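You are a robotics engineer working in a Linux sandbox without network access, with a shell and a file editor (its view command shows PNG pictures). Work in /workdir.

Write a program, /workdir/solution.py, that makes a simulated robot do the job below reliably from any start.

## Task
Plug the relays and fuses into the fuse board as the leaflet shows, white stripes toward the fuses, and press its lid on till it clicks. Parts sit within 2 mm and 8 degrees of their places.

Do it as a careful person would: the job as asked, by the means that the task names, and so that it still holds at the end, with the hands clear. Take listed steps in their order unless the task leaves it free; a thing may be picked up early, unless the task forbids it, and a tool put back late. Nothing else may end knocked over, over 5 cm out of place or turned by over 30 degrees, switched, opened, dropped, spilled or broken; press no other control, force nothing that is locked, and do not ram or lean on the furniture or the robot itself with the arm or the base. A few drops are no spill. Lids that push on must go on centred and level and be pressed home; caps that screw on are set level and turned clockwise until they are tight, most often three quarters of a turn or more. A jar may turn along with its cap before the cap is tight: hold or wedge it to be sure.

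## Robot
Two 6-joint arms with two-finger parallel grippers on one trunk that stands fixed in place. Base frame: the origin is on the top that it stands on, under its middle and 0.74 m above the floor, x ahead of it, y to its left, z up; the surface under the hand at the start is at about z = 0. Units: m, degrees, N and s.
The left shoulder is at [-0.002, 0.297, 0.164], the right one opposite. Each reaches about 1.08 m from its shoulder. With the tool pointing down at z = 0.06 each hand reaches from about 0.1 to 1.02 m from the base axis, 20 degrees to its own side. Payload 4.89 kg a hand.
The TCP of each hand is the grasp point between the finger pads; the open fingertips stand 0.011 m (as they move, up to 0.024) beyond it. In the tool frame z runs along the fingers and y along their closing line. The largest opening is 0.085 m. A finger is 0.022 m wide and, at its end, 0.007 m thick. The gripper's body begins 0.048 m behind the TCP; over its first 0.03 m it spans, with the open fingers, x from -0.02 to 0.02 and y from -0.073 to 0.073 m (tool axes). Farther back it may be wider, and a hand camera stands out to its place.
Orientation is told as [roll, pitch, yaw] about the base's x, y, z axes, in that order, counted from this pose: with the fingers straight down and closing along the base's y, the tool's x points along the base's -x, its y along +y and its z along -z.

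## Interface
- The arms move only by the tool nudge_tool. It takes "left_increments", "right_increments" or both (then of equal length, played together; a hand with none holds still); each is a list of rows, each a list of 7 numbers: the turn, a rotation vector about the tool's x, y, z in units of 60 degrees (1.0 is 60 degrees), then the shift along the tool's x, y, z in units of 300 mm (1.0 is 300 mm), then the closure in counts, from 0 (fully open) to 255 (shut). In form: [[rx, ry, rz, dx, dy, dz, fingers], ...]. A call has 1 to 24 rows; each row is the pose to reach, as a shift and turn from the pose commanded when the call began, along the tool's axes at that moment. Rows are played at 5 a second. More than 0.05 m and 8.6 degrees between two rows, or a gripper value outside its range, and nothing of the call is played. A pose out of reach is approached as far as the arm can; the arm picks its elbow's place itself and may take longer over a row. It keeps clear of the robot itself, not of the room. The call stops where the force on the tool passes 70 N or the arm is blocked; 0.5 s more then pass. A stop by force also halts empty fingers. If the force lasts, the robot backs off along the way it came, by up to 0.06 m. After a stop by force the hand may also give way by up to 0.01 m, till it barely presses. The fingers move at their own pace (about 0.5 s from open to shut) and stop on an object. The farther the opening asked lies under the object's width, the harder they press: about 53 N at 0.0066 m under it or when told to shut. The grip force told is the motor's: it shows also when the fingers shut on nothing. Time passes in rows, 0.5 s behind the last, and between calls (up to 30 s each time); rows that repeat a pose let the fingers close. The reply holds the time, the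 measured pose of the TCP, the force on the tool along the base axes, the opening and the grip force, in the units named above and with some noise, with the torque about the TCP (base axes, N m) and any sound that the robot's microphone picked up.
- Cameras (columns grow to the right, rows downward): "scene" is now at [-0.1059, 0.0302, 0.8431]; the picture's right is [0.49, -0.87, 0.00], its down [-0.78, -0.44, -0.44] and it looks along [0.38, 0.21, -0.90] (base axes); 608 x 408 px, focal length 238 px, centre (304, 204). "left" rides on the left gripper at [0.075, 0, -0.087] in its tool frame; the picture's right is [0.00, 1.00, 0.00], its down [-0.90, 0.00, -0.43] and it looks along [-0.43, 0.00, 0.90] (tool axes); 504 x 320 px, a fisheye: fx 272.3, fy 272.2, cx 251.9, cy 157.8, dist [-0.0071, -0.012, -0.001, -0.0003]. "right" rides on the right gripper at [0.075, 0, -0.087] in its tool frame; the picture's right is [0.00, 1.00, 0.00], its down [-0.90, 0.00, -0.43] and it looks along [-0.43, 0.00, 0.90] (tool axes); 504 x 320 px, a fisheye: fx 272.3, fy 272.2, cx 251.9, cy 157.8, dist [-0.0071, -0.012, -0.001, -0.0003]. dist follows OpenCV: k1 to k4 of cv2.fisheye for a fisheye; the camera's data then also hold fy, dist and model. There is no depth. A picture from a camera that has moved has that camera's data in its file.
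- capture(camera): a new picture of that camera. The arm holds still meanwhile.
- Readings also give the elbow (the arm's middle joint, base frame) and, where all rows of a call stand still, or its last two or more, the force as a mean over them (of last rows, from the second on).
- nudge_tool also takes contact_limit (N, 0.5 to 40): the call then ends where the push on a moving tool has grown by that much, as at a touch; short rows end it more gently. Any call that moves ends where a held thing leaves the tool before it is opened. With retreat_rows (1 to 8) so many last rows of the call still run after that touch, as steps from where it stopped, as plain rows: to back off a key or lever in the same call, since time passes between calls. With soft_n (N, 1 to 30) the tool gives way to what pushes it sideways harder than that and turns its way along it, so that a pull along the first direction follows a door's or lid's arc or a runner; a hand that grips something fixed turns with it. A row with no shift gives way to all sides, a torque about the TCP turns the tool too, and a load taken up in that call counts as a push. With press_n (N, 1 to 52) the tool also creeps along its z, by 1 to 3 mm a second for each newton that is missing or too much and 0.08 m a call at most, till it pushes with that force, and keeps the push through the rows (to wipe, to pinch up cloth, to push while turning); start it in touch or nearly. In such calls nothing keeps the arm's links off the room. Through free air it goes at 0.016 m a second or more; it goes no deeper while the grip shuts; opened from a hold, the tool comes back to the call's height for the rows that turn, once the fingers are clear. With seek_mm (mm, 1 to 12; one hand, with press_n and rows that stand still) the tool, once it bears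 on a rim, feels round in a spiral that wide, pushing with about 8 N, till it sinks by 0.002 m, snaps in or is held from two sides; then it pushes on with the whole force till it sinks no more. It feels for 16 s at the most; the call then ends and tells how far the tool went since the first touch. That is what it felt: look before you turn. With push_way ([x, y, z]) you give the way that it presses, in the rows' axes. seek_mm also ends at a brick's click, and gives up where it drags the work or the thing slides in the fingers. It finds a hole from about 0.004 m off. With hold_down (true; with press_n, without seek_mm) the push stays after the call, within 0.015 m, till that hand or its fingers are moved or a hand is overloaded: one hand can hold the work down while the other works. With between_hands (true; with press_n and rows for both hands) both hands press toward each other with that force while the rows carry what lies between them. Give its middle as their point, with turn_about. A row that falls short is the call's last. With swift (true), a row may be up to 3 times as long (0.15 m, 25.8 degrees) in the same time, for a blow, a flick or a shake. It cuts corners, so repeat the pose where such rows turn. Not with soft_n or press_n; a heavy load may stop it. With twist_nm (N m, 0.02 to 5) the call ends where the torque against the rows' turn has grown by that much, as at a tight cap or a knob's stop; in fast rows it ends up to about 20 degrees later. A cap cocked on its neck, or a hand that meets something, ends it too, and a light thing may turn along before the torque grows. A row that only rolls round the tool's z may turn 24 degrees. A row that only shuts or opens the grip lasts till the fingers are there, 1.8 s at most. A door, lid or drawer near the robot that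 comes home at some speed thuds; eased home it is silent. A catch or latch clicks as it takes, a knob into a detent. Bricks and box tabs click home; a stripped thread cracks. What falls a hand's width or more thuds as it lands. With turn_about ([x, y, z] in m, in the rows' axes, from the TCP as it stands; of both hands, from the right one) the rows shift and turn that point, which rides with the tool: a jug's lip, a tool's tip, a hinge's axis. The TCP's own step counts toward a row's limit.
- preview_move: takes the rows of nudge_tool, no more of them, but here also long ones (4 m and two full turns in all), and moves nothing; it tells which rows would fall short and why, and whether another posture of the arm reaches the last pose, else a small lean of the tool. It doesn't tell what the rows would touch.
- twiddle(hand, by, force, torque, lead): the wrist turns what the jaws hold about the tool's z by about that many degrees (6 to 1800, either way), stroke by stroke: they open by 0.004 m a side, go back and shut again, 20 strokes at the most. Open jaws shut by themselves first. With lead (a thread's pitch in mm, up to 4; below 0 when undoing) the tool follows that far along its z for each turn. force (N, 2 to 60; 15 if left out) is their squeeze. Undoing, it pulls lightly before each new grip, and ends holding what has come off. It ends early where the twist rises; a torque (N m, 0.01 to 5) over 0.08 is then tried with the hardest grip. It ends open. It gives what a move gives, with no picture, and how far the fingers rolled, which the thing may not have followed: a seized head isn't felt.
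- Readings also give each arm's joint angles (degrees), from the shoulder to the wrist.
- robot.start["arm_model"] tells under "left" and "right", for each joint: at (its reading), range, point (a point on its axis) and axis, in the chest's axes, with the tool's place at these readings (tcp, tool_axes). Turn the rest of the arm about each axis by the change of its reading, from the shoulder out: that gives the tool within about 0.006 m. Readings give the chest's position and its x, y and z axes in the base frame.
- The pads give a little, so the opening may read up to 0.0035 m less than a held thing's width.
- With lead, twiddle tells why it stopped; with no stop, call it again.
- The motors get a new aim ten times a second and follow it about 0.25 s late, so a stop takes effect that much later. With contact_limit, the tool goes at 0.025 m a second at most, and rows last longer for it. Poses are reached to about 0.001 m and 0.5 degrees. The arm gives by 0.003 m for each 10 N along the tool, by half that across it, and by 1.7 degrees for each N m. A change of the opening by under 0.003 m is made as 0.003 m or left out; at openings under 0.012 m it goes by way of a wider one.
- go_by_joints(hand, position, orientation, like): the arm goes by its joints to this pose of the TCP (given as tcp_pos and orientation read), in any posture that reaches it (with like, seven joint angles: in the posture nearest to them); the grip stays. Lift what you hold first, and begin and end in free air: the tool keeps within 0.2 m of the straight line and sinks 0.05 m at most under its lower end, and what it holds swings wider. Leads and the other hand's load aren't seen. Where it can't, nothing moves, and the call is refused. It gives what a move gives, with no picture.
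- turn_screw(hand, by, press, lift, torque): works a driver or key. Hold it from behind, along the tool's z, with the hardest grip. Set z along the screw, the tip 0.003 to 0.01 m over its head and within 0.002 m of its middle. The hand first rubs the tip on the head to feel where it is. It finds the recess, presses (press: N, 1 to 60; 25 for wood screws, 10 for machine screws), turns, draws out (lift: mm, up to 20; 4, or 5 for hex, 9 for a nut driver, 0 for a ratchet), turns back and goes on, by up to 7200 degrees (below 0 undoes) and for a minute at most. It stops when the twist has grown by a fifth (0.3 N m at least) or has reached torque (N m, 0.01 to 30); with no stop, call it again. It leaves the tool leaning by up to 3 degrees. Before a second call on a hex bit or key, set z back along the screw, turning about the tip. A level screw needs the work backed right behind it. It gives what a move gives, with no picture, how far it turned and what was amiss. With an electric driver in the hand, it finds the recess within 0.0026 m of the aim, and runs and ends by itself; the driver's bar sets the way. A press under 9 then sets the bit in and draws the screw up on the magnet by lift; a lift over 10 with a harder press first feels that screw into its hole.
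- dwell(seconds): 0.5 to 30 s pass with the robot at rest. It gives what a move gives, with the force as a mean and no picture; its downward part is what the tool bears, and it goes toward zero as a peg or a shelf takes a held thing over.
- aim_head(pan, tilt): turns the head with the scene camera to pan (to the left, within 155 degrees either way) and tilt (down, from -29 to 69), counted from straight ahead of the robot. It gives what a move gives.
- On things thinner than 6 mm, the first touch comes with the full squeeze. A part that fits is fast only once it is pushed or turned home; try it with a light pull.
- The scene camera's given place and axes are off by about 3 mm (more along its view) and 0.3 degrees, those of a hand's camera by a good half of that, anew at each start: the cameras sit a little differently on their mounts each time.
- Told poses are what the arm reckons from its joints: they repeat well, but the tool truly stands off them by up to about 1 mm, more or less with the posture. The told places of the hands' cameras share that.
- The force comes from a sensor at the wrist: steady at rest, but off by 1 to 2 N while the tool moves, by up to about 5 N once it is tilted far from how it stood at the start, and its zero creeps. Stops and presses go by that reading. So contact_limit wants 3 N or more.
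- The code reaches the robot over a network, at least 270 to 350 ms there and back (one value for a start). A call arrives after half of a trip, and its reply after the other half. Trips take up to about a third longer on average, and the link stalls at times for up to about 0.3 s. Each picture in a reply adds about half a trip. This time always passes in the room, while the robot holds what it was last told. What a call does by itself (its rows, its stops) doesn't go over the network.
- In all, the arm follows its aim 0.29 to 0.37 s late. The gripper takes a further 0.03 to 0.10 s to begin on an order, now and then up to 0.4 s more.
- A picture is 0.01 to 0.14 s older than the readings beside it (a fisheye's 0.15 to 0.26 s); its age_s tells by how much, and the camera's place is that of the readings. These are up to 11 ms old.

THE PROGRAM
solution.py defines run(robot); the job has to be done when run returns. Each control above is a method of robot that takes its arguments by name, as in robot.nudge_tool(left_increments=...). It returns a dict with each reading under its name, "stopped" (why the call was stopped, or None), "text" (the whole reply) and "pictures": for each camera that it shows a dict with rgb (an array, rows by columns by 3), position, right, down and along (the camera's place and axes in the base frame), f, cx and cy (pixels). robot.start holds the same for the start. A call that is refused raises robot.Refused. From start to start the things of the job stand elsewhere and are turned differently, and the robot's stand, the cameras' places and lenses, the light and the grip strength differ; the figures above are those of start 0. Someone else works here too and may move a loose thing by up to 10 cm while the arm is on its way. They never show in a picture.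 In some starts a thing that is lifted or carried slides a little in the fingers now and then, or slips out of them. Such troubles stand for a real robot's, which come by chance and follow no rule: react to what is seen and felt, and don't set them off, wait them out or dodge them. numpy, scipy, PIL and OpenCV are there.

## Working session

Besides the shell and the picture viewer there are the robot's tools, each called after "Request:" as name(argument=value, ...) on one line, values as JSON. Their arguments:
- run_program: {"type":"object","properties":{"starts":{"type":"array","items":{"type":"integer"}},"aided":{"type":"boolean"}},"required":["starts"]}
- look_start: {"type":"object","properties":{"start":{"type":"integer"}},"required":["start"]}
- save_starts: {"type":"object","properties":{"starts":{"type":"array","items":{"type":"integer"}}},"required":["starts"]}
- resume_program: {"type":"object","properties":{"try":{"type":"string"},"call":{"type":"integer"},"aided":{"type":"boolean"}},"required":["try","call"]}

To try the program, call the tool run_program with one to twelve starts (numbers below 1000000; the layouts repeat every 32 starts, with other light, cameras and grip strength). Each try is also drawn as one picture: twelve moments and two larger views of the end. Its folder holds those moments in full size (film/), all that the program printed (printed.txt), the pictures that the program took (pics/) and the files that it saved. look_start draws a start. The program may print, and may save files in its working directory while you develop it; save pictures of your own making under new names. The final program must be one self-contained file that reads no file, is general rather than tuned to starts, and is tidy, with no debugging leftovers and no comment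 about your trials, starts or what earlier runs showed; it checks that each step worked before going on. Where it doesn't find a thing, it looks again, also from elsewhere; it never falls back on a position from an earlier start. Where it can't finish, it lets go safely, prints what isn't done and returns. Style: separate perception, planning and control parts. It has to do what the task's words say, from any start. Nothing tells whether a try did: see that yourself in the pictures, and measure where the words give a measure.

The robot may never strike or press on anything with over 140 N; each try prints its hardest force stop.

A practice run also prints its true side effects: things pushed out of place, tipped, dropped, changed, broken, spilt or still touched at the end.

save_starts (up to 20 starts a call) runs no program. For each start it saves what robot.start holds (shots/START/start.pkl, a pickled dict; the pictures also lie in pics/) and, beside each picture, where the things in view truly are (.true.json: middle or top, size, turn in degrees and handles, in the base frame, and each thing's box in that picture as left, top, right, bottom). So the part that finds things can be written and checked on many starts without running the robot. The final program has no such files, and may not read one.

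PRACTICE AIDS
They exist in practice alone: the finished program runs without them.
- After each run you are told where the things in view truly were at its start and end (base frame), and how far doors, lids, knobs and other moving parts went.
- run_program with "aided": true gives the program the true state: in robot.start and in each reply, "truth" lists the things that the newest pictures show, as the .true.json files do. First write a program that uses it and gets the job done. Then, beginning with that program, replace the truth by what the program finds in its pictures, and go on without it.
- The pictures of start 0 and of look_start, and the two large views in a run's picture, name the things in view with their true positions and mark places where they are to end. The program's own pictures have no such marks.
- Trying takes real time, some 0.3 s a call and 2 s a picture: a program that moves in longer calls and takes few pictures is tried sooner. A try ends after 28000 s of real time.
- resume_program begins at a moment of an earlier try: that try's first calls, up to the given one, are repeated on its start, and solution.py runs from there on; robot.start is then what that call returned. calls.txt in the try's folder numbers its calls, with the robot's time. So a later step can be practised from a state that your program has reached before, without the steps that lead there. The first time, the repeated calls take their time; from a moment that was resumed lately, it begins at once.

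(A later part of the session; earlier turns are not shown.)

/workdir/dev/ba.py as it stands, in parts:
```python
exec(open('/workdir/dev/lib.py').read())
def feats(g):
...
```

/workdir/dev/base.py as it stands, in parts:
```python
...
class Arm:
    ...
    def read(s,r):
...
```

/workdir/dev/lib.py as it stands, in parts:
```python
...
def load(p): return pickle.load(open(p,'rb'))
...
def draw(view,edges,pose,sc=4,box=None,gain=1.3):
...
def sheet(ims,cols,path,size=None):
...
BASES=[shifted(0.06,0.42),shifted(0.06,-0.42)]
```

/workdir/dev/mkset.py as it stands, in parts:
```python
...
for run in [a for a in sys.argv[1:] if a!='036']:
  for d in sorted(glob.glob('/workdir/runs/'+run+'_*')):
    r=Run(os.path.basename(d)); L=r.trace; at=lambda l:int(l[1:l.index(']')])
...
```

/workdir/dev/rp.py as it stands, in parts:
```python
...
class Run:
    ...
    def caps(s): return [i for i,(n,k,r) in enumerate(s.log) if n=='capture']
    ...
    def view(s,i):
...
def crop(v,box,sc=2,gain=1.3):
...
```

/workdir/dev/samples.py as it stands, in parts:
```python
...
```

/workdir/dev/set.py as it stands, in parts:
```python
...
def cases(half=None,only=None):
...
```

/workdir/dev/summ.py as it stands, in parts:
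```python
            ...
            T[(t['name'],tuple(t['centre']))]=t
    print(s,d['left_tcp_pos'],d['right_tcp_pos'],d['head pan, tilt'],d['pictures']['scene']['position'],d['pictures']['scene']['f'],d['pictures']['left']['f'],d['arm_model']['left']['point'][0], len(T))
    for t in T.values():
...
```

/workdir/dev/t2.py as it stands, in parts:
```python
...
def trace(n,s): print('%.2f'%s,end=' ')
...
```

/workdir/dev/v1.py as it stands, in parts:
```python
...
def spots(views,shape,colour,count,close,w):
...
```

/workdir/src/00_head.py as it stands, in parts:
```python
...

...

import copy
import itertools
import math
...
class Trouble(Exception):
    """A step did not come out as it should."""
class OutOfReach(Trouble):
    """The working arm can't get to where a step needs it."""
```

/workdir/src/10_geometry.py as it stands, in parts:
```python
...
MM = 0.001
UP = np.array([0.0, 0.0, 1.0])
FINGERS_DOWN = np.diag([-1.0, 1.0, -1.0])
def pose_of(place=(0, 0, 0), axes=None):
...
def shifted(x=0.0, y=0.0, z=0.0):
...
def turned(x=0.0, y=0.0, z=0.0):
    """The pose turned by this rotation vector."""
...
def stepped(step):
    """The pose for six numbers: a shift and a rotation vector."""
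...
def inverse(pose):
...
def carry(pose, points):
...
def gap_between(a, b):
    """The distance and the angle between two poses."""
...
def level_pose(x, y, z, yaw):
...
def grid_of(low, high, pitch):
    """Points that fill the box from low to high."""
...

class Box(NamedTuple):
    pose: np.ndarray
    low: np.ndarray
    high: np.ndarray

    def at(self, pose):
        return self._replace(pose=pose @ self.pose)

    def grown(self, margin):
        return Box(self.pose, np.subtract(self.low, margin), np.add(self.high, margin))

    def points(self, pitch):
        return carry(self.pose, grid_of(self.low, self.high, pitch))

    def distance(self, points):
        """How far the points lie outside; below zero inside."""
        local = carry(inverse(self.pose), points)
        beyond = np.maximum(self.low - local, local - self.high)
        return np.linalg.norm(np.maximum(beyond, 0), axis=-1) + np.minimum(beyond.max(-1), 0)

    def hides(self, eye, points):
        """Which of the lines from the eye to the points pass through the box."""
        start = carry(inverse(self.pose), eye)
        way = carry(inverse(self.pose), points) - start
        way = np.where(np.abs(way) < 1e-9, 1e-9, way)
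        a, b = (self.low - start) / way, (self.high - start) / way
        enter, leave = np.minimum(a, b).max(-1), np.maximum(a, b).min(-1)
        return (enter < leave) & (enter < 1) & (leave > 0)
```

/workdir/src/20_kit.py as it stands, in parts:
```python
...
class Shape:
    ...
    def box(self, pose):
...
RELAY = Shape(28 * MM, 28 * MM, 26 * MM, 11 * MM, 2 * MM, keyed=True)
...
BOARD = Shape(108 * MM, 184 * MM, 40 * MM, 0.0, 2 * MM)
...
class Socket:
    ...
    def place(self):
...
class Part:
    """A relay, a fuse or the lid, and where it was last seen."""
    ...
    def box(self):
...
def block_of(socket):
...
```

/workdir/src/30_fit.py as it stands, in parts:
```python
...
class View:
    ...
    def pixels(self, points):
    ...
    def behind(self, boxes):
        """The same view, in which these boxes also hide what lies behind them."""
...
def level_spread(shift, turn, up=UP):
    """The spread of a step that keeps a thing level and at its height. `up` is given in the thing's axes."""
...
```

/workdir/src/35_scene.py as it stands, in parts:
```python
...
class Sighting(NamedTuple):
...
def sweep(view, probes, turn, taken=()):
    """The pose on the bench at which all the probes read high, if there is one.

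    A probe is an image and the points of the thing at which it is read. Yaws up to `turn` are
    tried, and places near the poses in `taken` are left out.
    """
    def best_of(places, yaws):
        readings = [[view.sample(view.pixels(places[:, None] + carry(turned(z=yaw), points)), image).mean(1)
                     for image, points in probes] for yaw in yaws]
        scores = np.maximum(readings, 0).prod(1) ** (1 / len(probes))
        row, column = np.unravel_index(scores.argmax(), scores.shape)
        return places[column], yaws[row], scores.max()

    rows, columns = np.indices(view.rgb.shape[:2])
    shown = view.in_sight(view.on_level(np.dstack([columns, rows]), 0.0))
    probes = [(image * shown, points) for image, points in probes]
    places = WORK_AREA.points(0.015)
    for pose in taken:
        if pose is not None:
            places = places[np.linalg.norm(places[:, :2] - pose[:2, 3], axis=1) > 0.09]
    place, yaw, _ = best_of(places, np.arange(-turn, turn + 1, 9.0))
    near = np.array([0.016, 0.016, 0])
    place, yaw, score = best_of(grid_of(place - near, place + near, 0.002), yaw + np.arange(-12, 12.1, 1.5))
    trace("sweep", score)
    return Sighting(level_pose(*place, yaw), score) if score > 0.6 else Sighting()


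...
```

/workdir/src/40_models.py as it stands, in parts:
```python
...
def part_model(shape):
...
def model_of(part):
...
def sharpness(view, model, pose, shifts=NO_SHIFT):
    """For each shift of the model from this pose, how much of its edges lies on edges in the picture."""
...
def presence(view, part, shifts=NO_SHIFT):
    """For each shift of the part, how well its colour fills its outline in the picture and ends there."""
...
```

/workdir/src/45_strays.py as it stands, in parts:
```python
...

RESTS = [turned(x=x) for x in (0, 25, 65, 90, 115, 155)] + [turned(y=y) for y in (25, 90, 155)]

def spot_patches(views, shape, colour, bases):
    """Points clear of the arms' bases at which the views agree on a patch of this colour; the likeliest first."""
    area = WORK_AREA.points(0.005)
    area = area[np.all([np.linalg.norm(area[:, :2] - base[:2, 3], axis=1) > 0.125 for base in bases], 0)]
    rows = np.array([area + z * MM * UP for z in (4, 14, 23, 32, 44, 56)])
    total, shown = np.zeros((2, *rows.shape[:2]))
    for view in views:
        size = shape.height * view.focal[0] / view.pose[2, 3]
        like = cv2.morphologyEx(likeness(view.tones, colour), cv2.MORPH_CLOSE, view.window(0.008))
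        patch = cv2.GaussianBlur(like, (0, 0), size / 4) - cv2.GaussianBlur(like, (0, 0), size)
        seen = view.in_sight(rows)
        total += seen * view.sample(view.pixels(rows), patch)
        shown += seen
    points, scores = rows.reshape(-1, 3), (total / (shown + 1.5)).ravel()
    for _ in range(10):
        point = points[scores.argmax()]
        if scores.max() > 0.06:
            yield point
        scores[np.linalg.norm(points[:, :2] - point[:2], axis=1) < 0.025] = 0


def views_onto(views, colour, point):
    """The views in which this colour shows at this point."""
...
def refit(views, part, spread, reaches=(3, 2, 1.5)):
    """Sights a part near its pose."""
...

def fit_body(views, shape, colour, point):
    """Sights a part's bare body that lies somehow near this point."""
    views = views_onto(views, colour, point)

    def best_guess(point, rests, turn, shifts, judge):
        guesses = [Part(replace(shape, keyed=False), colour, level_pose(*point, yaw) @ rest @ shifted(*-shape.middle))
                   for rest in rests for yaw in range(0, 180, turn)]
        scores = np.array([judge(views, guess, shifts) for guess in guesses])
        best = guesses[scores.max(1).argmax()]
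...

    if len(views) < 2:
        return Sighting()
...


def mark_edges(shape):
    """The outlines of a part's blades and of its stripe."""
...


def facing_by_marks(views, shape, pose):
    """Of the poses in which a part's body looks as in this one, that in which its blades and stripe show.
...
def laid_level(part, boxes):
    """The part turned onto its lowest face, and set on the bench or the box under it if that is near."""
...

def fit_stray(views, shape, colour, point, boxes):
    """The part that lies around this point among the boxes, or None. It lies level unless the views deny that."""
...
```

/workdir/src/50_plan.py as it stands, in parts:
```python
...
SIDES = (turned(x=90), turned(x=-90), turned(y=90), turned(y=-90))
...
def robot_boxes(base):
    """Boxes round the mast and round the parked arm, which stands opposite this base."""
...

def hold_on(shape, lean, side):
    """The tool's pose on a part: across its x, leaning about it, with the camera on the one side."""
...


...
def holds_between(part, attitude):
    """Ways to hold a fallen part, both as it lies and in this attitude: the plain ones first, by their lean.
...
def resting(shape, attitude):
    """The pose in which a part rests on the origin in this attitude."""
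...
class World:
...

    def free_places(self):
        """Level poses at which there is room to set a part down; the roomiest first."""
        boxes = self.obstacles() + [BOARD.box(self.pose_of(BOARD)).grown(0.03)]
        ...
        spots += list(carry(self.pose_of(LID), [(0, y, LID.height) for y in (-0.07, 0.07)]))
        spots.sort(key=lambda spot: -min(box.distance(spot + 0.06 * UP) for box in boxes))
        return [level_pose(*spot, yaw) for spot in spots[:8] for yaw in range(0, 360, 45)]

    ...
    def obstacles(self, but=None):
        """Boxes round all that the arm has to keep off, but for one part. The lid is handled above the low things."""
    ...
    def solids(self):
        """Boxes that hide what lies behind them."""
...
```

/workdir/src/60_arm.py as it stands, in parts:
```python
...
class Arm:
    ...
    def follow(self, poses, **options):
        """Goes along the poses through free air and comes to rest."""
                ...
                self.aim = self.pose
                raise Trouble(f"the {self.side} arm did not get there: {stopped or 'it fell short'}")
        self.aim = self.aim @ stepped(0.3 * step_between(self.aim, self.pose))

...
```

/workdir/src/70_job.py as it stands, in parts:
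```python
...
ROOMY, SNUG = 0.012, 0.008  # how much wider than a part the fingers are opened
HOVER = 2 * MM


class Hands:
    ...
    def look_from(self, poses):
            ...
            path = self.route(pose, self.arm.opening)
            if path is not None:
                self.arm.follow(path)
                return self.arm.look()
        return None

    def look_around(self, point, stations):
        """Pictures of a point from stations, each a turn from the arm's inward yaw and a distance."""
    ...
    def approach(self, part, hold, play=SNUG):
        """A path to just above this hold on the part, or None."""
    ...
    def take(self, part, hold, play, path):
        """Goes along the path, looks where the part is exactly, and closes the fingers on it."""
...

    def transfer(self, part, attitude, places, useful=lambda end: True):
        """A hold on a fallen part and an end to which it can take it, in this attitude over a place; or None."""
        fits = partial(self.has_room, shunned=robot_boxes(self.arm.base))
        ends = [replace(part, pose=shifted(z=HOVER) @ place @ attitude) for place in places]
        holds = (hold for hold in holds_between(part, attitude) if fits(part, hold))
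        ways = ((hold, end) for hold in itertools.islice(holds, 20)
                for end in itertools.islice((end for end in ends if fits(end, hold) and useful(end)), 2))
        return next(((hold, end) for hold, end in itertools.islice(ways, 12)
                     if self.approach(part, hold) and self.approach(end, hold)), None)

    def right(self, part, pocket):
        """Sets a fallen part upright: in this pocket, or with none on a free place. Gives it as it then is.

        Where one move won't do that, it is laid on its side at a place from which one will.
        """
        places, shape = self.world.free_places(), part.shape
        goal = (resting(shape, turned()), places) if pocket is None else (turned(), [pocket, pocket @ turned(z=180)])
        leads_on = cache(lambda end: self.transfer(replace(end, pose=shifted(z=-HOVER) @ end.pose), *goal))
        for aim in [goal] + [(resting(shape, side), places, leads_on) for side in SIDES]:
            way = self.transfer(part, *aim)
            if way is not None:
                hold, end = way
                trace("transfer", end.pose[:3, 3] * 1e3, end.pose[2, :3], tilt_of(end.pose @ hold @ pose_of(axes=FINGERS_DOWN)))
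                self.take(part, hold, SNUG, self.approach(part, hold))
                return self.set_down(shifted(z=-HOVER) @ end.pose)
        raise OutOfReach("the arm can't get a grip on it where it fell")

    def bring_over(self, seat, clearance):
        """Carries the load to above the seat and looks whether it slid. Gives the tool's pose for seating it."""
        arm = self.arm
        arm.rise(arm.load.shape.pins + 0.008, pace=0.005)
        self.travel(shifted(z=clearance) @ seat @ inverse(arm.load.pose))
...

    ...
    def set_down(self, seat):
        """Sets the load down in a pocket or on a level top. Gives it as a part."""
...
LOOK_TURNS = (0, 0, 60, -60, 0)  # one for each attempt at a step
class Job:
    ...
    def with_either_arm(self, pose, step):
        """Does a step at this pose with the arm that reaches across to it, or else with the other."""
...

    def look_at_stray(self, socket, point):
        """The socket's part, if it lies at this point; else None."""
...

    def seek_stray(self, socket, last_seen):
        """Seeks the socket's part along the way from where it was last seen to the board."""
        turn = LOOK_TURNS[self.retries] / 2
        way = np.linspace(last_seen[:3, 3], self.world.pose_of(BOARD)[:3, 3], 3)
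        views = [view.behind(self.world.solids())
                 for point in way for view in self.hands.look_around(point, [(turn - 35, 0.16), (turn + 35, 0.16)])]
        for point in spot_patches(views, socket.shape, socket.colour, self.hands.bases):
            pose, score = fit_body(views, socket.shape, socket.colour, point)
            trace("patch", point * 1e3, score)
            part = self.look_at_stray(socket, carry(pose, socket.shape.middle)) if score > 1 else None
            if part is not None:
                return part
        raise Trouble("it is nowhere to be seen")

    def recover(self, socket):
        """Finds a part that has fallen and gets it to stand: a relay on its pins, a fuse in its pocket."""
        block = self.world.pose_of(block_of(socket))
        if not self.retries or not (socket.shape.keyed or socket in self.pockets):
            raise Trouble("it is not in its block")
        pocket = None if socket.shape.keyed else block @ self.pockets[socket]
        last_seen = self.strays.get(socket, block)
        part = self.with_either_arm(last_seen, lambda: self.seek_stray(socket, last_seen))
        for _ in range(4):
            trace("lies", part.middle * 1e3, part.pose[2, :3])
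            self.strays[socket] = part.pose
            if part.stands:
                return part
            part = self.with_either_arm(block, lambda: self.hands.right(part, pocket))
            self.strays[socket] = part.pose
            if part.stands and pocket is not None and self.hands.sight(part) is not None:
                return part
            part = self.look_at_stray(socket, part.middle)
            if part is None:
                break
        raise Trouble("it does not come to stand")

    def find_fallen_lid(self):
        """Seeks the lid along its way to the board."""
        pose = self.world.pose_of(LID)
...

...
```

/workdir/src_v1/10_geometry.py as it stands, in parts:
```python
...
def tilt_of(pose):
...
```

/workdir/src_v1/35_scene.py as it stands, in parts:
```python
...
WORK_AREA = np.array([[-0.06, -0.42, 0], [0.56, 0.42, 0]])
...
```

```bash
cd /workdir; cat > dev/w7.py <<'PY'
exec(open('/workdir/dev/lib.py').read())
for run,idx in (('038_start127',(76,97)),('038_start130',(436,))):
    start,log=load('/workdir/runs/%s/log.pkl'%run)
    for i in idx:
        for j in range(i-3,i):
            n,k,r=log[j]
            print(run,j,n,len(k.get('right_increments',[])),r['text'][:600].replace('\n',' | ') if n!='capture' else '')
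        n,k,r=log[i-1]; p=[x for _,_,x in log[:i-1] if isinstance(x,dict) and 'right_tcp_pos' in x][-1]
        P=lambda r: pose_of(r['right_tcp_pos'],Rotation.from_euler('xyz',r['right_orientation'],degrees=True).as_matrix()@FINGERS_DOWN)
        x=k['right_increments'][-1]; goal=P(p)@stepped(np.r_[np.array(x[3:6])*.3,np.array(x[:3])*60])
        print('GAP',gap_between(goal,P(r)),goal[:3,3],r['text'][600:].replace('\n',' | ')); print()
PY
python dev/w7.py; python dev/mkset.py 038 2>&1 | tail -30
```

```text
038_start127 73 capture 0 
038_start127 74 preview_move 8 every row is in reach
038_start127 75 nudge_tool 10 time: 160.7 | left_tcp_pos: [-0.0735, 0.1548, 0.7016] | left_orientation: [0.1, -0.1, 0.1] | left_wrist_force: [-0.2, 0.0, 0.1] | left_mean force: [-0.01, 0.1, 0.11] | left_torque: [-0.01, -0.02, 0.0] | left_gripper_width: 0.0853 | left_finger_force: 0.0 | left_joint angles: [90.0, -0.1, 0.0, 25.3, 25.1, 90.1, 90.1] | left_elbow: [0.0529, 0.4211, 0.5891] | right_tcp_pos: [0.1048, 0.298, 0.1241] | right_orientation: [0.2, -0.2, 67.9] | right_wrist_force: [-0.2, 0.0, -0.4] | right_mean force: [-0.18, 0.09, -0.19] | right_torque: [0.01, -0.04, -0.01] | right_gripper_width: 0.0853 | right_finger_force: 0.0 | right_joint angles: [7
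GAP (np.float64(0.002407272482048914), np.float64(3.0610908457241615)) [0.106 0.3   0.124] 5.6, 34.8, 0.0, 77.3, 112.3, 89.8, 7.7] | right_elbow: [0.1131, -0.1831, 0.5129] | right joints allow a turn about the tool's z of: [0.0, -90.0] | chest position: [0.0002, -0.0001, 0.164] | chest axes: [[1.0, 0.0, 0.0], [0.0, 1.0, 0.0], [0.0, 0.0, 1.0]] | head pan, tilt: [19.9, 62.1]

038_start127 94 preview_move 14 right hand would fall short: row 14 (row 14: the arm would meet the other arm; short by 0.002 m and 3.0 degrees; no clear posture reaches the last pose from here; it does with the tool turned by [6.0, 14.0, 0.0] degrees about the base axes)
038_start127 95 preview_move 16 every row is in reach
038_start127 96 nudge_tool 18 time: 207.1 | left_tcp_pos: [-0.0735, 0.1548, 0.7016] | left_orientation: [0.1, -0.1, 0.1] | left_wrist_force: [-0.2, 0.1, 0.2] | left_mean force: [0.0, 0.12, 0.24] | left_torque: [-0.03, -0.04, 0.0] | left_gripper_width: 0.0853 | left_finger_force: 0.2 | left_joint angles: [90.0, -0.1, 0.0, 25.3, 25.1, 90.1, 90.1] | left_elbow: [0.0529, 0.4211, 0.5891] | right_tcp_pos: [0.1062, 0.297, 0.1239] | right_orientation: [0.2, 0.2, 67.9] | right_wrist_force: [0.7, -0.4, 0.4] | right_mean force: [0.46, -0.28, 0.23] | right_torque: [0.07, 0.1, -0.01] | right_gripper_width: 0.0853 | right_finger_force: 0.1 | right_joint angles: [75.5, 3
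GAP (np.float64(0.0026754271952344785), np.float64(2.8437489308481707)) [0.106 0.3   0.124] 4.8, 0.0, 77.1, 111.8, 89.8, 7.6] | right_elbow: [0.114, -0.183, 0.5131] | right joints allow a turn about the tool's z of: [0.0, -90.0] | chest position: [0.0002, -0.0001, 0.164] | chest axes: [[1.0, 0.0, 0.0], [0.0, 1.0, 0.0], [0.0, 0.0, 1.0]] | head pan, tilt: [-20.0, 62.1]

0 123 black relay [0.192, 0.121, 0.018] 90 6 4 0 3 True
1 123 large green fuse [0.156, -0.246, 0.024] 71 6 4 5 5 True
2 124 black relay [0.059, 0.036, 0.014] 90 6 0 0 3 True
3 125 black relay [0.067, 0.126, 0.032] 90 6 4 0 3 True
4 125 large green fuse [0.069, -0.237, 0.022] 90 6 4 6 5 True
5 126 large orange fuse [0.173, -0.255, 0.022] 90 6 4 7 4 True
6 127 small blue fuse [0.215, -0.19, 0.021] 90 6 4 2 9 True
7 128 small yellow fuse [0.091, -0.165, 0.027] 180 6 4 0 11 True
8 129 black relay [0.009, 0.171, 0.033] 25 6 4 3 0 True
Traceback (most recent call last):
  File "/workdir/dev/mkset.py", line 15, in <module>
    r=Run(os.path.basename(d)); L=r.trace; at=lambda l:int(l[1:l.index(']')])
  File "<string>", line 4, in __init__
  File "<string>", line 5, in load
FileNotFoundError: [Errno 2] No such file or directory: '/workdir/runs/038_start130/log.pkl'Traceback (most recent call last):
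  File "/workdir/dev/w7.py", line 3, in <module>
    start,log=load('/workdir/runs/%s/log.pkl'%run)
              ~~~~^^^^^^^^^^^^^^^^^^^^^^^^^^^^^^^^
  File "<string>", line 5, in load
FileNotFoundError: [Errno 2] No such file or directory: '/workdir/runs/038_start130/log.pkl'
```

```bash
cd /workdir; ls runs/038*/log.pkl; python - <<'PY'
import glob,re
for f in sorted(glob.glob('/workdir/runs/038*/trace.txt')):
    L=open(f).read().split('\n'); cur=''
    for i,l in enumerate(L):
        if 'INJECT' in l: cur=' '.join(l.split()[3:5])
        if ' patch ' in l and float(l.split()[-1])>1: print(f[-13:-10],cur,l.split(' ',2)[2],'|',L[i+1].split(' ',1)[1][:20],'|',L[i+3][:50] if 'lies' in L[i+3] else '')
PY
sed -n '/INJECT drop orange/,/^\[558\] TROUBLE/p' runs/038_start131/trace.txt | grep -v -E "sweep|box" | cut -c1-150
```

```text
runs/038_start123/log.pkl
runs/038_start124/log.pkl
runs/038_start125/log.pkl
runs/038_start126/log.pkl
runs/038_start127/log.pkl
runs/038_start128/log.pkl
runs/038_start129/log.pkl
runs/038_start131/log.pkl
runs/038_start132/log.pkl
runs/038_start133/log.pkl
runs/038_start134/log.pkl
123 black 0.0280 [185. 120.  23.] 1.279 | stray 1.368 | [142] lies [186.58 121.89  17.66] [-0.2  -0.98  0.
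123 green 0.0292 [ 155. -250.   32.] 1.452 | stray 1.505 | [337] lies [ 155.98 -252.68   26.09] [-0.11 -0.94 
124 black 0.0280 [210.  50.  56.] 1.126 | stray 1.188 | 
125 black 0.0280 [ 65. 130.  32.] 1.408 | stray 1.442 | [155] lies [ 64.77 130.44  32.  ] [-0. -1.  0.]
125 green 0.0292 [  65. -240.   23.] 1.689 | stray 1.471 | [310] lies [  65.06 -242.02   22.45] [ 0. -1. -0.]
126 orange 0.0292 [ 175. -250.   23.] 1.679 | stray 1.502 | [241] lies [ 174.92 -248.93   22.45] [ 0.  1. -0.]
127 blue 0.0191 [ 220. -190.   23.] 1.679 | stray 1.573 | [365] lies [ 218.13 -191.24   20.55] [-0. -1. -0.]
128 yellow 0.0191 [  90. -165.   23.] 1.360 | stray 1.415 | [371] lies [  92.04 -165.08   24.  ] [ 0. -0. -1.]
129 black 0.0280 [ 10. 170.  32.] 1.329 | stray 1.061 | 
129 black 0.0280 [215. 240.  56.] 1.014 | stray 0.0000 | 
129 black 0.0280 [205. 265.  56.] 1.440 | stray 0.0000 | 
129 black 0.0280 [ -5. 190.  23.] 1.371 | stray 1.345 | [152] lies [  7.08 172.7   37.91] [ 0.3  -0.29  0.
129 black 0.0280 [ 30. 180.  32.] 1.535 | stray 1.376 | [220] lies [ 30.92 178.41  32.  ] [-1.  0.  0.]
129 black 0.0280 [ 145. -100.   23.] 1.251 | stray 0.0000 | 
129 black 0.0280 [  50. -285.    4.] 1.393 | stray 1.469 | [405] lies [  60.3  -279.83   24.  ] [-0. -0.  1.]
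129 black 0.0280 [  60. -280.   14.] 1.386 | stray 1.378 | [726] lies [  60.42 -280.     24.  ] [-0. -0.  1.]
130 grey 0.0280 [245. 110.   4.] 1.595 | stray 1.226 | [120] lies [242.24 107.23  13.  ] [-0. -0. -1.]
130 grey 0.0280 [200. 280.   4.] 1.497 | stray 1.127 | 
130 grey 0.0280 [205. 255.  23.] 1.498 | stray 1.120 | 
130 grey 0.0280 [145.  35.  44.] 1.339 | stray 0.0000 | 
130 grey 0.0280 [  5. -45.  44.] 1.472 | stray 0.0000 | 
130 grey 0.0280 [ 80. -10.  32.] 1.116 | TROUBLE the right ar | 
130 grey 0.0280 [200. 280.   4.] 1.515 | stray 1.143 | 
130 grey 0.0280 [200. 255.  23.] 1.523 | stray 1.120 | 
130 grey 0.0280 [340.  30.  56.] 1.241 | stray 0.0000 | 
130 grey 0.0280 [340.   5.  56.] 1.158 | stray 0.0000 | 
130 grey 0.0280 [330. -20.  56.] 1.227 | stray 0.0000 | 
130 grey 0.0280 [365. 265.  44.] 1.190 | stray 0.0000 | 
130 grey 0.0280 [365. 100.  44.] 1.185 | stray 0.0000 | 
130 grey 0.0280 [140.  35.  44.] 1.381 | stray 0.0000 | 
130 grey 0.0280 [355. 240.  56.] 1.060 | stray 0.808 | 
130 grey 0.0280 [140. 105.  56.] 1.061 | stray 1.112 | 
130 grey 0.0280 [195. 280.   4.] 1.466 | stray 1.158 | [658] lies [199.6  279.88  14.  ] [0. 1. 0.]
131 black 0.0280 [ 75. 105.  14.] 1.538 | stray 1.429 | [142] lies [ 72.79 111.67  14.  ] [ 0.  1. -0.]
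131 black 0.0280 [  60. -290.   14.] 1.460 | stray 1.436 | [380] lies [  60.36 -281.01   24.  ] [-0.  0.  1.]
131 orange 0.0292 [ 190. -140.   14.] 1.425 | stray 0.659 | 
131 orange 0.0292 [ 185. -115.   44.] 1.355 | stray 0.763 | 
131 orange 0.0292 [185. -90.  56.] 1.071 | stray 0.0000 | 
131 orange 0.0292 [ 190. -135.   23.] 1.456 | stray 0.745 | 
131 orange 0.0292 [ 185. -110.   56.] 1.149 | stray 1.108 | 
131 orange 0.0292 [ 190. -135.   23.] 1.342 | stray 0.887 | 
131 orange 0.0292 [ 195. -110.   56.] 1.174 | stray 1.110 | 
131 orange 0.0292 [ 190. -140.   14.] 1.426 | stray 1.114 | 
131 orange 0.0292 [ 185. -115.   44.] 1.407 | stray 1.129 | 
131 orange 0.0292 [185. -90.  56.] 1.070 | stray 0.0000 | 
132 blue 0.0292 [100. -90.   4.] 1.673 | stray 1.513 | [290] lies [103.87 -90.97   4.45] [ 0. -1. -0.]
133 black 0.0280 [135. 190.  14.] 1.605 | stray 1.475 | [157] lies [134.08 189.21  13.  ] [ 0.  0. -1.]
133 yellow 0.0292 [ 40. -90.  14.] 1.586 | stray 1.460 | [378] lies [ 40.2  -91.14  10.8 ] [-0.  0. -1.]
134 green 0.0280 [20. 85. 14.] 1.689 | stray 1.621 | [177] lies [23.39 79.33 13.  ] [-0. -0. -1.]
134 green 0.0280 [ 200. -285.   23.] 1.641 | stray 1.506 | [464] lies [ 197.86 -282.06   24.  ] [-0.  0.  1.]
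[422] INJECT drop orange 0.0292 0.700 4 [ 0.19 -0.11  0.13]
[422] TROUBLE injected
[435] measure orange [ 0.35  0.64 12.7   0.    0.   -0.5 ] 0.263 0.131
[441] locate [ 248.86 -205.92] 17.019 0.903
[441] scores [0.97 0.88 0.   0.85 0.93 1.   0.99 0.81]
[441] parts [('red', 19, 17), ('blue', 29, 17), ('red', 29, 17), ('green', 29, 17), ('yellow', 19, 17), ('yellow', 29, 17), ('blue', 19, 17)]
[459] patch [ 190. -140.   14.] 1.425
[471] stray 0.659
[471] patch [ 185. -115.   44.] 1.355
[484] stray 0.763
[484] patch [185. -90.  56.] 1.071
[497] stray 0.0000
[497] TROUBLE it is nowhere to be seen
[509] measure orange [-0.21  0.64 12.7   0.   -0.   -0.29] 0.242 0.128
[515] locate [ 248.9 -205.7] 17.040 0.929
[515] scores [0.94 0.83 0.   0.82 0.9  0.99 0.97 0.8 ]
[515] parts [('red', 19, 17), ('blue', 29, 17), ('red', 29, 17), ('green', 29, 17), ('yellow', 19, 17), ('yellow', 29, 17), ('blue', 19, 17)]
[533] patch [ 190. -135.   23.] 1.456
[545] stray 0.745
[545] patch [ 185. -110.   56.] 1.149
[558] stray 1.108
[558] TROUBLE it is nowhere to be seen
```

```bash
cd /workdir; sed -i "s#  for d in sorted(glob.glob('/workdir/runs/'+run+'_\*')):#  for d in [d for d in sorted(glob.glob('/workdir/runs/'+run+'_*')) if os.path.exists(d+'/log.pkl')]:#" dev/mkset.py; python dev/mkset.py 038 2>&1 | tail -9; cat > dev/w8.py <<'PY'
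exec(open('/workdir/dev/rp.py').read())
r=Run('038_start131'); ims=[]
for i in [c for c in r.caps() if 459<c<471]:
    v=r.view(i); p=v.pixels(np.array([[.195,-.131,.014]]))[0].astype(int)
    ims.append(crop(v,(max(p[0]-70,0),max(p[1]-60,0),p[0]+70,p[1]+60),3))
sheet(ims,4,'/tmp/a.png')
PY
python dev/w8.py
```

```text
6 127 small blue fuse [0.215, -0.19, 0.021] 90 6 4 2 9 True
7 128 small yellow fuse [0.091, -0.165, 0.027] 180 6 4 0 11 True
8 129 black relay [0.009, 0.171, 0.033] 25 6 4 3 0 True
9 131 black relay [0.079, 0.114, 0.014] 90 6 4 0 3 True
10 131 large orange fuse [0.195, -0.132, 0.014] 90 6 0 7 4 True
11 132 large blue fuse [0.099, -0.095, 0.004] 90 6 4 3 8 True
133 black relay no truth
133 large yellow fuse no truth
134 green relay no truth
```

View /tmp/a.png

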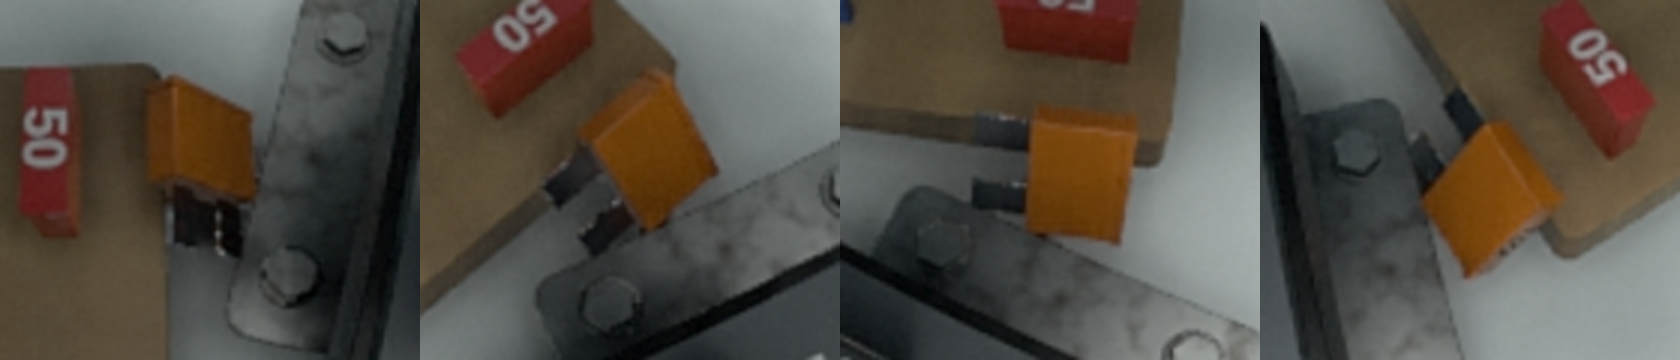

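```bash
cd /workdir; cp -r src src_v4b; python - <<'PY'
def sub(f,a,b,n=1):
    t=open(f).read(); assert t.count(a)>=1,(f,a); open(f,'w').write(t.replace(a,b,n))
def between(f,a,b,new):
    t=open(f).read(); i=t.index(a); j=t.index(b,i) if b else len(t); open(f,'w').write(t[:i]+new+t[j:])
J,S,P,A,H,C='src/70_job.py','src/45_strays.py','src/50_plan.py','src/60_arm.py','src/00_head.py','src/35_scene.py'
# exceptions
sub(H,'''    """The working arm can't get to where a step needs it."""
''','''    """The working arm can't get to where a step needs it."""


class FellShort(Trouble):
    """A move ended before its goal, though nothing stopped it."""
''')
sub(A,'''                raise Trouble(f"the {self.side} arm did not get there: {stopped or 'it fell short'}")''','''                raise Trouble(stopped) if stopped else FellShort(f"the {self.side} arm fell short")''')
sub(J,'''            if path is not None:
                self.arm.follow(path)
                return self.arm.look()
''','''            if path is not None:
                with contextlib.suppress(FellShort):
                    self.arm.follow(path)
                    return self.arm.look()
''')
sub(H,"import copy\n","import contextlib\nimport copy\n")
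# shared helper
sub('src/10_geometry.py','''class Box(NamedTuple):''','''def away_from(poses, points, distance):
    """Those of the points that lie, seen from above, at least this far from each of the poses."""
    for pose in poses:
        points = points[np.linalg.norm(points[:, :2] - pose[:2, 3], axis=1) > distance]
    return points


class Box(NamedTuple):''')
sub(C,'''    places = WORK_AREA.points(0.015)
    for pose in taken:
        if pose is not None:
            places = places[np.linalg.norm(places[:, :2] - pose[:2, 3], axis=1) > 0.09]
''','''    places = away_from([pose for pose in taken if pose is not None], WORK_AREA.points(0.015), 0.09)
''')
sub(S,'''    area = WORK_AREA.points(0.005)
    area = area[np.all([np.linalg.norm(area[:, :2] - base[:2, 3], axis=1) > 0.125 for base in bases], 0)]
''','''    area = away_from(bases, WORK_AREA.points(0.005), 0.125)
''')
sub(P,'''    def free_places(self):
        """Level poses at which there is room to set a part down; the roomiest first."""''','''    def free_places(self, bases):
        """Level poses, away from the arms' bases, at which there is room to set a part down; the roomiest first."""''')
sub(P,'''        spots.sort(key=lambda spot: -min(box.distance(spot + 0.06 * UP) for box in boxes))
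''','''        spots = sorted(away_from(bases, np.array(spots), 0.19),
                       key=lambda spot: -min(box.distance(spot + 0.06 * UP) for box in boxes))
''')
sub(J,"self.world.free_places(), part.shape","self.world.free_places(self.bases), part.shape")
# strays
sub(S,"RESTS = [turned(x=x) for x in (0, 25, 65, 90, 115, 155)] + [turned(y=y) for y in (25, 90, 155)]",
"""RESTS = [*(turned(x=x) for x in (0, 25, 65, 90, 115, 155)), *(turned(y=y) for y in (25, 90, 155)),
         *(turned(x=90) @ turned(z=z) for z in (30, 60, 120, 150))]""")
between(S,"def fit_body(","def mark_edges(",'''def fit_body(views, shape, colour, point, boxes):
    """Sights a part's bare body that lies somehow near this point, outside the boxes."""
    views = views_onto(views, colour, point)

    def best_guess(point, rests, turn, shifts, judge):
        guesses = [Part(replace(shape, keyed=False), colour, level_pose(*point, yaw) @ rest @ shifted(*-shape.middle))
                   for rest in rests for yaw in range(0, 180, turn)]
        scores = np.array([judge(views, guess, shifts) for guess in guesses])
        best = guesses[scores.max(1).argmax()]
        return replace(best, pose=shifted(*shifts[scores.max(0).argmax()]) @ best.pose)

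    def is_free(fit):
        return all(box.distance(carry(fit.pose, shape.middle)) > shape.width / 2 - 5 * MM for box in boxes)

    if len(views) < 2:
        return Sighting()
    far, near = (grid_of([-reach * MM] * 3, [reach * MM] * 3, pitch * MM) for reach, pitch in ((15, 5), (3, 3)))
    point = best_guess(point, [turned(), turned(x=90)], 30, far, filling).middle
    fits = (refit(views, best_guess(point, [rest], 15, near, agreement), [3 * MM] * 3 + [10] * 3, (8, 5, 3, 2, 1.5))
            for rest in RESTS)
    return max(filter(is_free, fits), key=lambda fit: fit.score, default=Sighting())


''')
between(S,"def fit_stray(",None,'''def fit_stray(views, body, boxes):
    """The part whose bare body lies so among the boxes. It lies level unless the views speak against that."""
    views = views_onto(views, body.colour, body.middle) or views
    part = replace(body, pose=facing_by_marks(views, body.shape, body.pose))
    free = refit(views, part, [MM] * 3 + [3] * 3)
    part = laid_level(replace(part, pose=free.pose), boxes)
    level = refit(views, part, level_spread(MM, 2, part.pose[2, :3]))
    trace("free, level", free.score, level.score)
    return replace(part, pose=level.pose if level.score > free.score - 0.2 else free.pose)
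''')
# job
between(J,"    def transfer(self","    def bring_over(",'''    def transfer(self, part, attitude, places, useful=lambda end: True):
        """A way to take a fallen part to one of the places, in this attitude: hold, path to it and end; or None."""
        fits = partial(self.has_room, shunned=robot_boxes(self.arm.base))
        ends = [replace(part, pose=place @ attitude) for place in places]
        holds = (hold for hold in holds_between(part, attitude) if fits(part, hold))
        ways = ((hold, end) for hold in itertools.islice(holds, 20)
                for end in itertools.islice((end for end in ends if fits(hovering(end), hold) and useful(end)), 2))
        for hold, end in itertools.islice(ways, 12):
            path = self.approach(part, hold)
            if path and self.approach(hovering(end), hold):
                return hold, path, end
        return None

    def right(self, part, pocket):
        """Sets a fallen part upright: in this pocket, or with none on a free place. Gives it as it then is.

        Where one move won't do that, it is laid on its side at a place from which one will.
        """
        places, shape = self.world.free_places(self.bases), part.shape
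        goal = (resting(shape, turned()), places) if pocket is None else (turned(), [pocket, pocket @ turned(z=180)])
        leads_on = cache(lambda end: self.transfer(end, *goal))
        for aim in [goal] + [(resting(shape, side), places, leads_on) for side in SIDES]:
            way = self.transfer(part, *aim)
            if way is not None:
                hold, path, end = way
                trace("transfer", end.pose[:3, 3] * 1e3, end.pose[2, :3], tilt_of(end.pose @ hold @ pose_of(axes=FINGERS_DOWN)))
                self.take(part, hold, SNUG, path)
                return self.set_down(end.pose)
        raise OutOfReach("the arm can't get a grip on it where it fell")

''')
sub(J,"HOVER = 2 * MM\n","")
sub(P,"def hold_on(shape,",'''def hovering(part):
    """The part just before it comes down where it is."""
    return replace(part, pose=shifted(z=2 * MM) @ part.pose)


def hold_on(shape,''')
between(J,"    def look_at_stray(self","    def find_fallen_lid(",'''    def seek_stray(self, socket, last_seen):
        """Seeks the socket's part along the way from where it was last seen to the board, and measures it."""
        def look(points, turns, distance):
            stations = [(LOOK_TURNS[self.retries] / 2 + turn, distance) for turn in turns]
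            return [view.behind(self.world.solids())
                    for point in points for view in self.hands.look_around(point, stations)]

        shape, colour, boxes = socket.shape, socket.colour, self.world.obstacles()
        wide = look(np.linspace(last_seen[:3, 3], self.world.pose_of(BOARD)[:3, 3], 3), (-35, 35), 0.16)
        for point in spot_patches(wide, shape, colour, self.hands.bases):
            rough = fit_body(wide, shape, colour, point, boxes)
            trace("patch", point * 1e3, rough.score)
            if rough.score > 1.1:
                point = carry(rough.pose, shape.middle)
                close = look([point], (-75, -25, 25, 75), 0.08)
                fine = fit_body(close, shape, colour, point, boxes)
                trace("stray", fine.score)
                if rough.score + fine.score > 2.55:
                    return fit_stray(close, Part(shape, colour, fine.pose), boxes)
        raise Trouble("it is nowhere to be seen")

    def recover(self, socket):
        """Finds a part that has fallen and gets it to stand: a relay on its pins, a fuse in its pocket."""
        block = self.world.pose_of(block_of(socket))
        if not self.retries or not (socket.shape.keyed or socket in self.pockets):
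            raise Trouble("it is not in its block")
        pocket = None if socket.shape.keyed else block @ self.pockets[socket]
        last_seen = self.strays.get(socket, block)
        part = self.with_either_arm(last_seen, lambda: self.seek_stray(socket, last_seen))
        for _ in range(4):
            trace("lies", part.middle * 1e3, part.pose[2, :3])
            self.strays[socket] = part.pose
            if part.stands:
                return part
            part = self.with_either_arm(block, lambda: self.hands.right(part, pocket))
        raise Trouble("it does not come to stand")

''')
PY
cat > dev/w5.py <<'PY'
exec(open('/workdir/dev/set.py').read())
F=load('/tmp/fit_%s.pkl'%sys.argv[1])
def centre(p,shape): return carry(p,(0,0,(shape.height-shape.pins)/2))
for s in cases(sys.argv[1],sys.argv[2] if len(sys.argv)>2 else None):
    if not s['close']: continue
    T=[]
    def trace(*w): T.append(' '.join('%.2f'%x if isinstance(x,float) else str(x) for x in w))
    V=s['views']('close'); c=np.array(s['truth']['centre']); t0=time.time(); B=s['world'].obstacles()
    f=fit_body(V,s['shape'],s['colour'],c+np.random.default_rng(1).normal(0,.003,3),B)
    p=fit_stray(V,Part(s['shape'],s['colour'],f.pose),B) if f.score>1 else None
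    F[s['key']]=None if p is None else p.pose
    print(s['key'],s['id'],s['truth']['centre'],s['truth']['tilt'],'%.2f'%f.score,None if p is None else ((centre(p.pose,p.shape)-c)*1e3).round(1),p and round(tilt_of(p.pose)),T,'%.0f s'%(time.time()-t0),flush=True)
    pickle.dump(F,open('/tmp/fit_%s.pkl'%sys.argv[1],'wb'))
PY
cat > dev/w9.py <<'PY'
exec(open('/workdir/dev/set.py').read())
exec(open('/workdir/dev/rp.py').read())
s=next(cases(None,'38_10')); r=Run('038_start131'); B=s['world'].obstacles()
W=s['views']('wide'); V=[r.view(i).behind(s['world'].solids()) for i in r.caps() if 459<i<471]
for p in list(spot_patches(W,s['shape'],s['colour'],BASES))[:2]:
    f=fit_body(W,s['shape'],s['colour'],p,B); g=fit_body(V,s['shape'],s['colour'],carry(f.pose,s['shape'].middle),B); print(p,f.score,g.score)
    q=fit_stray(V,Part(s['shape'],s['colour'],g.pose),B); print(q.middle,q.pose[2,:3],s['truth'])
s=next(cases(None,'38_02')); B=s['world'].obstacles(); W=s['views']('wide')
for p in spot_patches(W,s['shape'],s['colour'],BASES): print(p,fit_body(W,s['shape'],s['colour'],p,B).score,s['truth']['centre'],flush=True)
PY
timeout 570 python dev/w9.py
```

```text
[ 0.19  -0.14   0.014] 1.5348737227073543 1.4230413940262965Traceback (most recent call last):
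  File "/workdir/dev/w9.py", line 7, in <module>
    q=fit_stray(V,Part(s['shape'],s['colour'],g.pose),B); print(q.middle,q.pose[2,:3],s['truth'])
  File "all", line 987, in fit_stray
  File "all", line 967, in facing_by_marks
  File "all", line 955, in mark_edges
KeyError: Shape(length=0.0292, width=0.0089, height=0.0216, pins=0.0127, rounding=0.0008, keyed=False)
```

```bash
cd /workdir; sed -i '1,2d' dev/w9.py; sed -i "1i exec(open('/workdir/dev/rp.py').read())\nexec(open('/workdir/dev/set.py').read().split('\\\\n',1)[1])" dev/w9.py; head -3 dev/w9.py; (timeout 570 python dev/w9.py > /tmp/w9.txt 2>&1 &) ; OMP_NUM_THREADS=1 timeout 500 python dev/w5.py 0 '38_|a28|a36|a38|a34|a09|a19' ; cat /tmp/w9.txt
```

```text
exec(open('/workdir/dev/rp.py').read())
exec(open('/workdir/dev/set.py').read().split('\n',1)[1])
s=next(cases(None,'38_10')); r=Run('038_start131'); B=s['world'].obstacles()
38_00 123:black relay [0.192, 0.121, 0.018] 90 1.36 [ 0.1  1.1 -0.5] 89 ['free, level 1.37 0.88'] 9 s
38_04 125:large green fuse [0.069, -0.237, 0.022] 90 1.49 [-0.4  0.3  0.4] 90 ['free, level 1.47 1.36'] 5 s
38_06 127:small blue fuse [0.215, -0.19, 0.021] 90 1.58 [ 0.7  0.9 -0.5] 90 ['free, level 1.58 1.40'] 4 s
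38_08 129:black relay [0.009, 0.171, 0.033] 25 1.41 [-0.1  0.2  0. ] 25 ['free, level 1.48 0.62'] 6 s
a09 114:grey relay [0.203, 0.33, 0.014] 90 1.02 [ 0.8  0.8 -0. ] 90 ['free, level 0.93 1.35'] 6 s
a28 116:grey relay [0.08, 0.207, 0.033] 25 0.97 None None [] 6 s
a36 117:grey relay [0.067, 0.166, 0.033] 25 0.77 None None [] 6 s
```

```bash
cd /workdir; sleep 45; cat /tmp/w9.txt; cat > dev/w10.py <<'PY'
exec(open('/workdir/dev/set.py').read())
ims=[]
for s in cases(None,'a09|a28|a36'):
    V=s['views']('close'); c=np.array(s['truth']['centre']); B=s['world'].obstacles()
    f=fit_body(V,s['shape'],s['colour'],c,B); part=Part(replace(RELAY,keyed=False),'grey',f.pose)
    print(s['key'],f.score,len(views_onto(V,'grey',c)),[(round(float(presence(v,part)[0]),2),round(float(sharpness(v,model_of(part),part.pose)[0]),2)) for v in V])
    for v in V:
        p=v.pixels(c[None])[0].astype(int); box=(max(p[0]-60,0),max(p[1]-55,0),p[0]+60,p[1]+55)
        ims.append(draw(v,part_model(part.shape)(carry(inverse(part.pose),v.pose[:3,3])),part.pose,3,box))
sheet(ims,4,'/tmp/a.png')
PY
python dev/w10.py
```

```text
[ 0.19  -0.14   0.014] 1.5491593175289544 1.4177185889911716
[ 0.188 -0.134  0.015] [0.797 0.604 0.009] {'name': 'large orange fuse', 'centre': [0.195, -0.132, 0.014], 'size': [0.009, 0.029, 0.034], 'yaw': -73.0, 'tilt': 90, 'foot_top_z': [0.0, 0.029]}
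[ 0.185 -0.115  0.044] 1.4920308171274206 1.4230654736273896
[ 0.188 -0.134  0.015] [0.797 0.603 0.009] {'name': 'large orange fuse', 'centre': [0.195, -0.132, 0.014], 'size': [0.009, 0.029, 0.034], 'yaw': -73.0, 'tilt': 90, 'foot_top_z': [0.0, 0.029]}
[0.21  0.05  0.056] 0.0 [0.059, 0.036, 0.014]
[0.225 0.005 0.044] 0.0 [0.059, 0.036, 0.014]
[ 0.21  -0.06   0.056] 0.7041339924070074 [0.059, 0.036, 0.014]
[0.21  0.085 0.044] 0.0 [0.059, 0.036, 0.014]
[0.19  0.005 0.044] 0.0 [0.059, 0.036, 0.014]
[0.06  0.045 0.004] 1.4171993927185254 [0.059, 0.036, 0.014]
[0.225 0.23  0.056] 0.0 [0.059, 0.036, 0.014]
a09 1.0566665319078579 4 [(0.41, 0.33), (0.59, 0.5), (0.71, 0.51), (0.68, 0.51)]
a28 1.0203798404761935 4 [(0.24, 0.56), (0.67, 0.44), (0.69, 0.41), (0.92, 0.54)]
a36 0.888345158955363 4 [(0.21, 0.56), (0.48, 0.43), (0.45, 0.36), (0.59, 0.33)]
```

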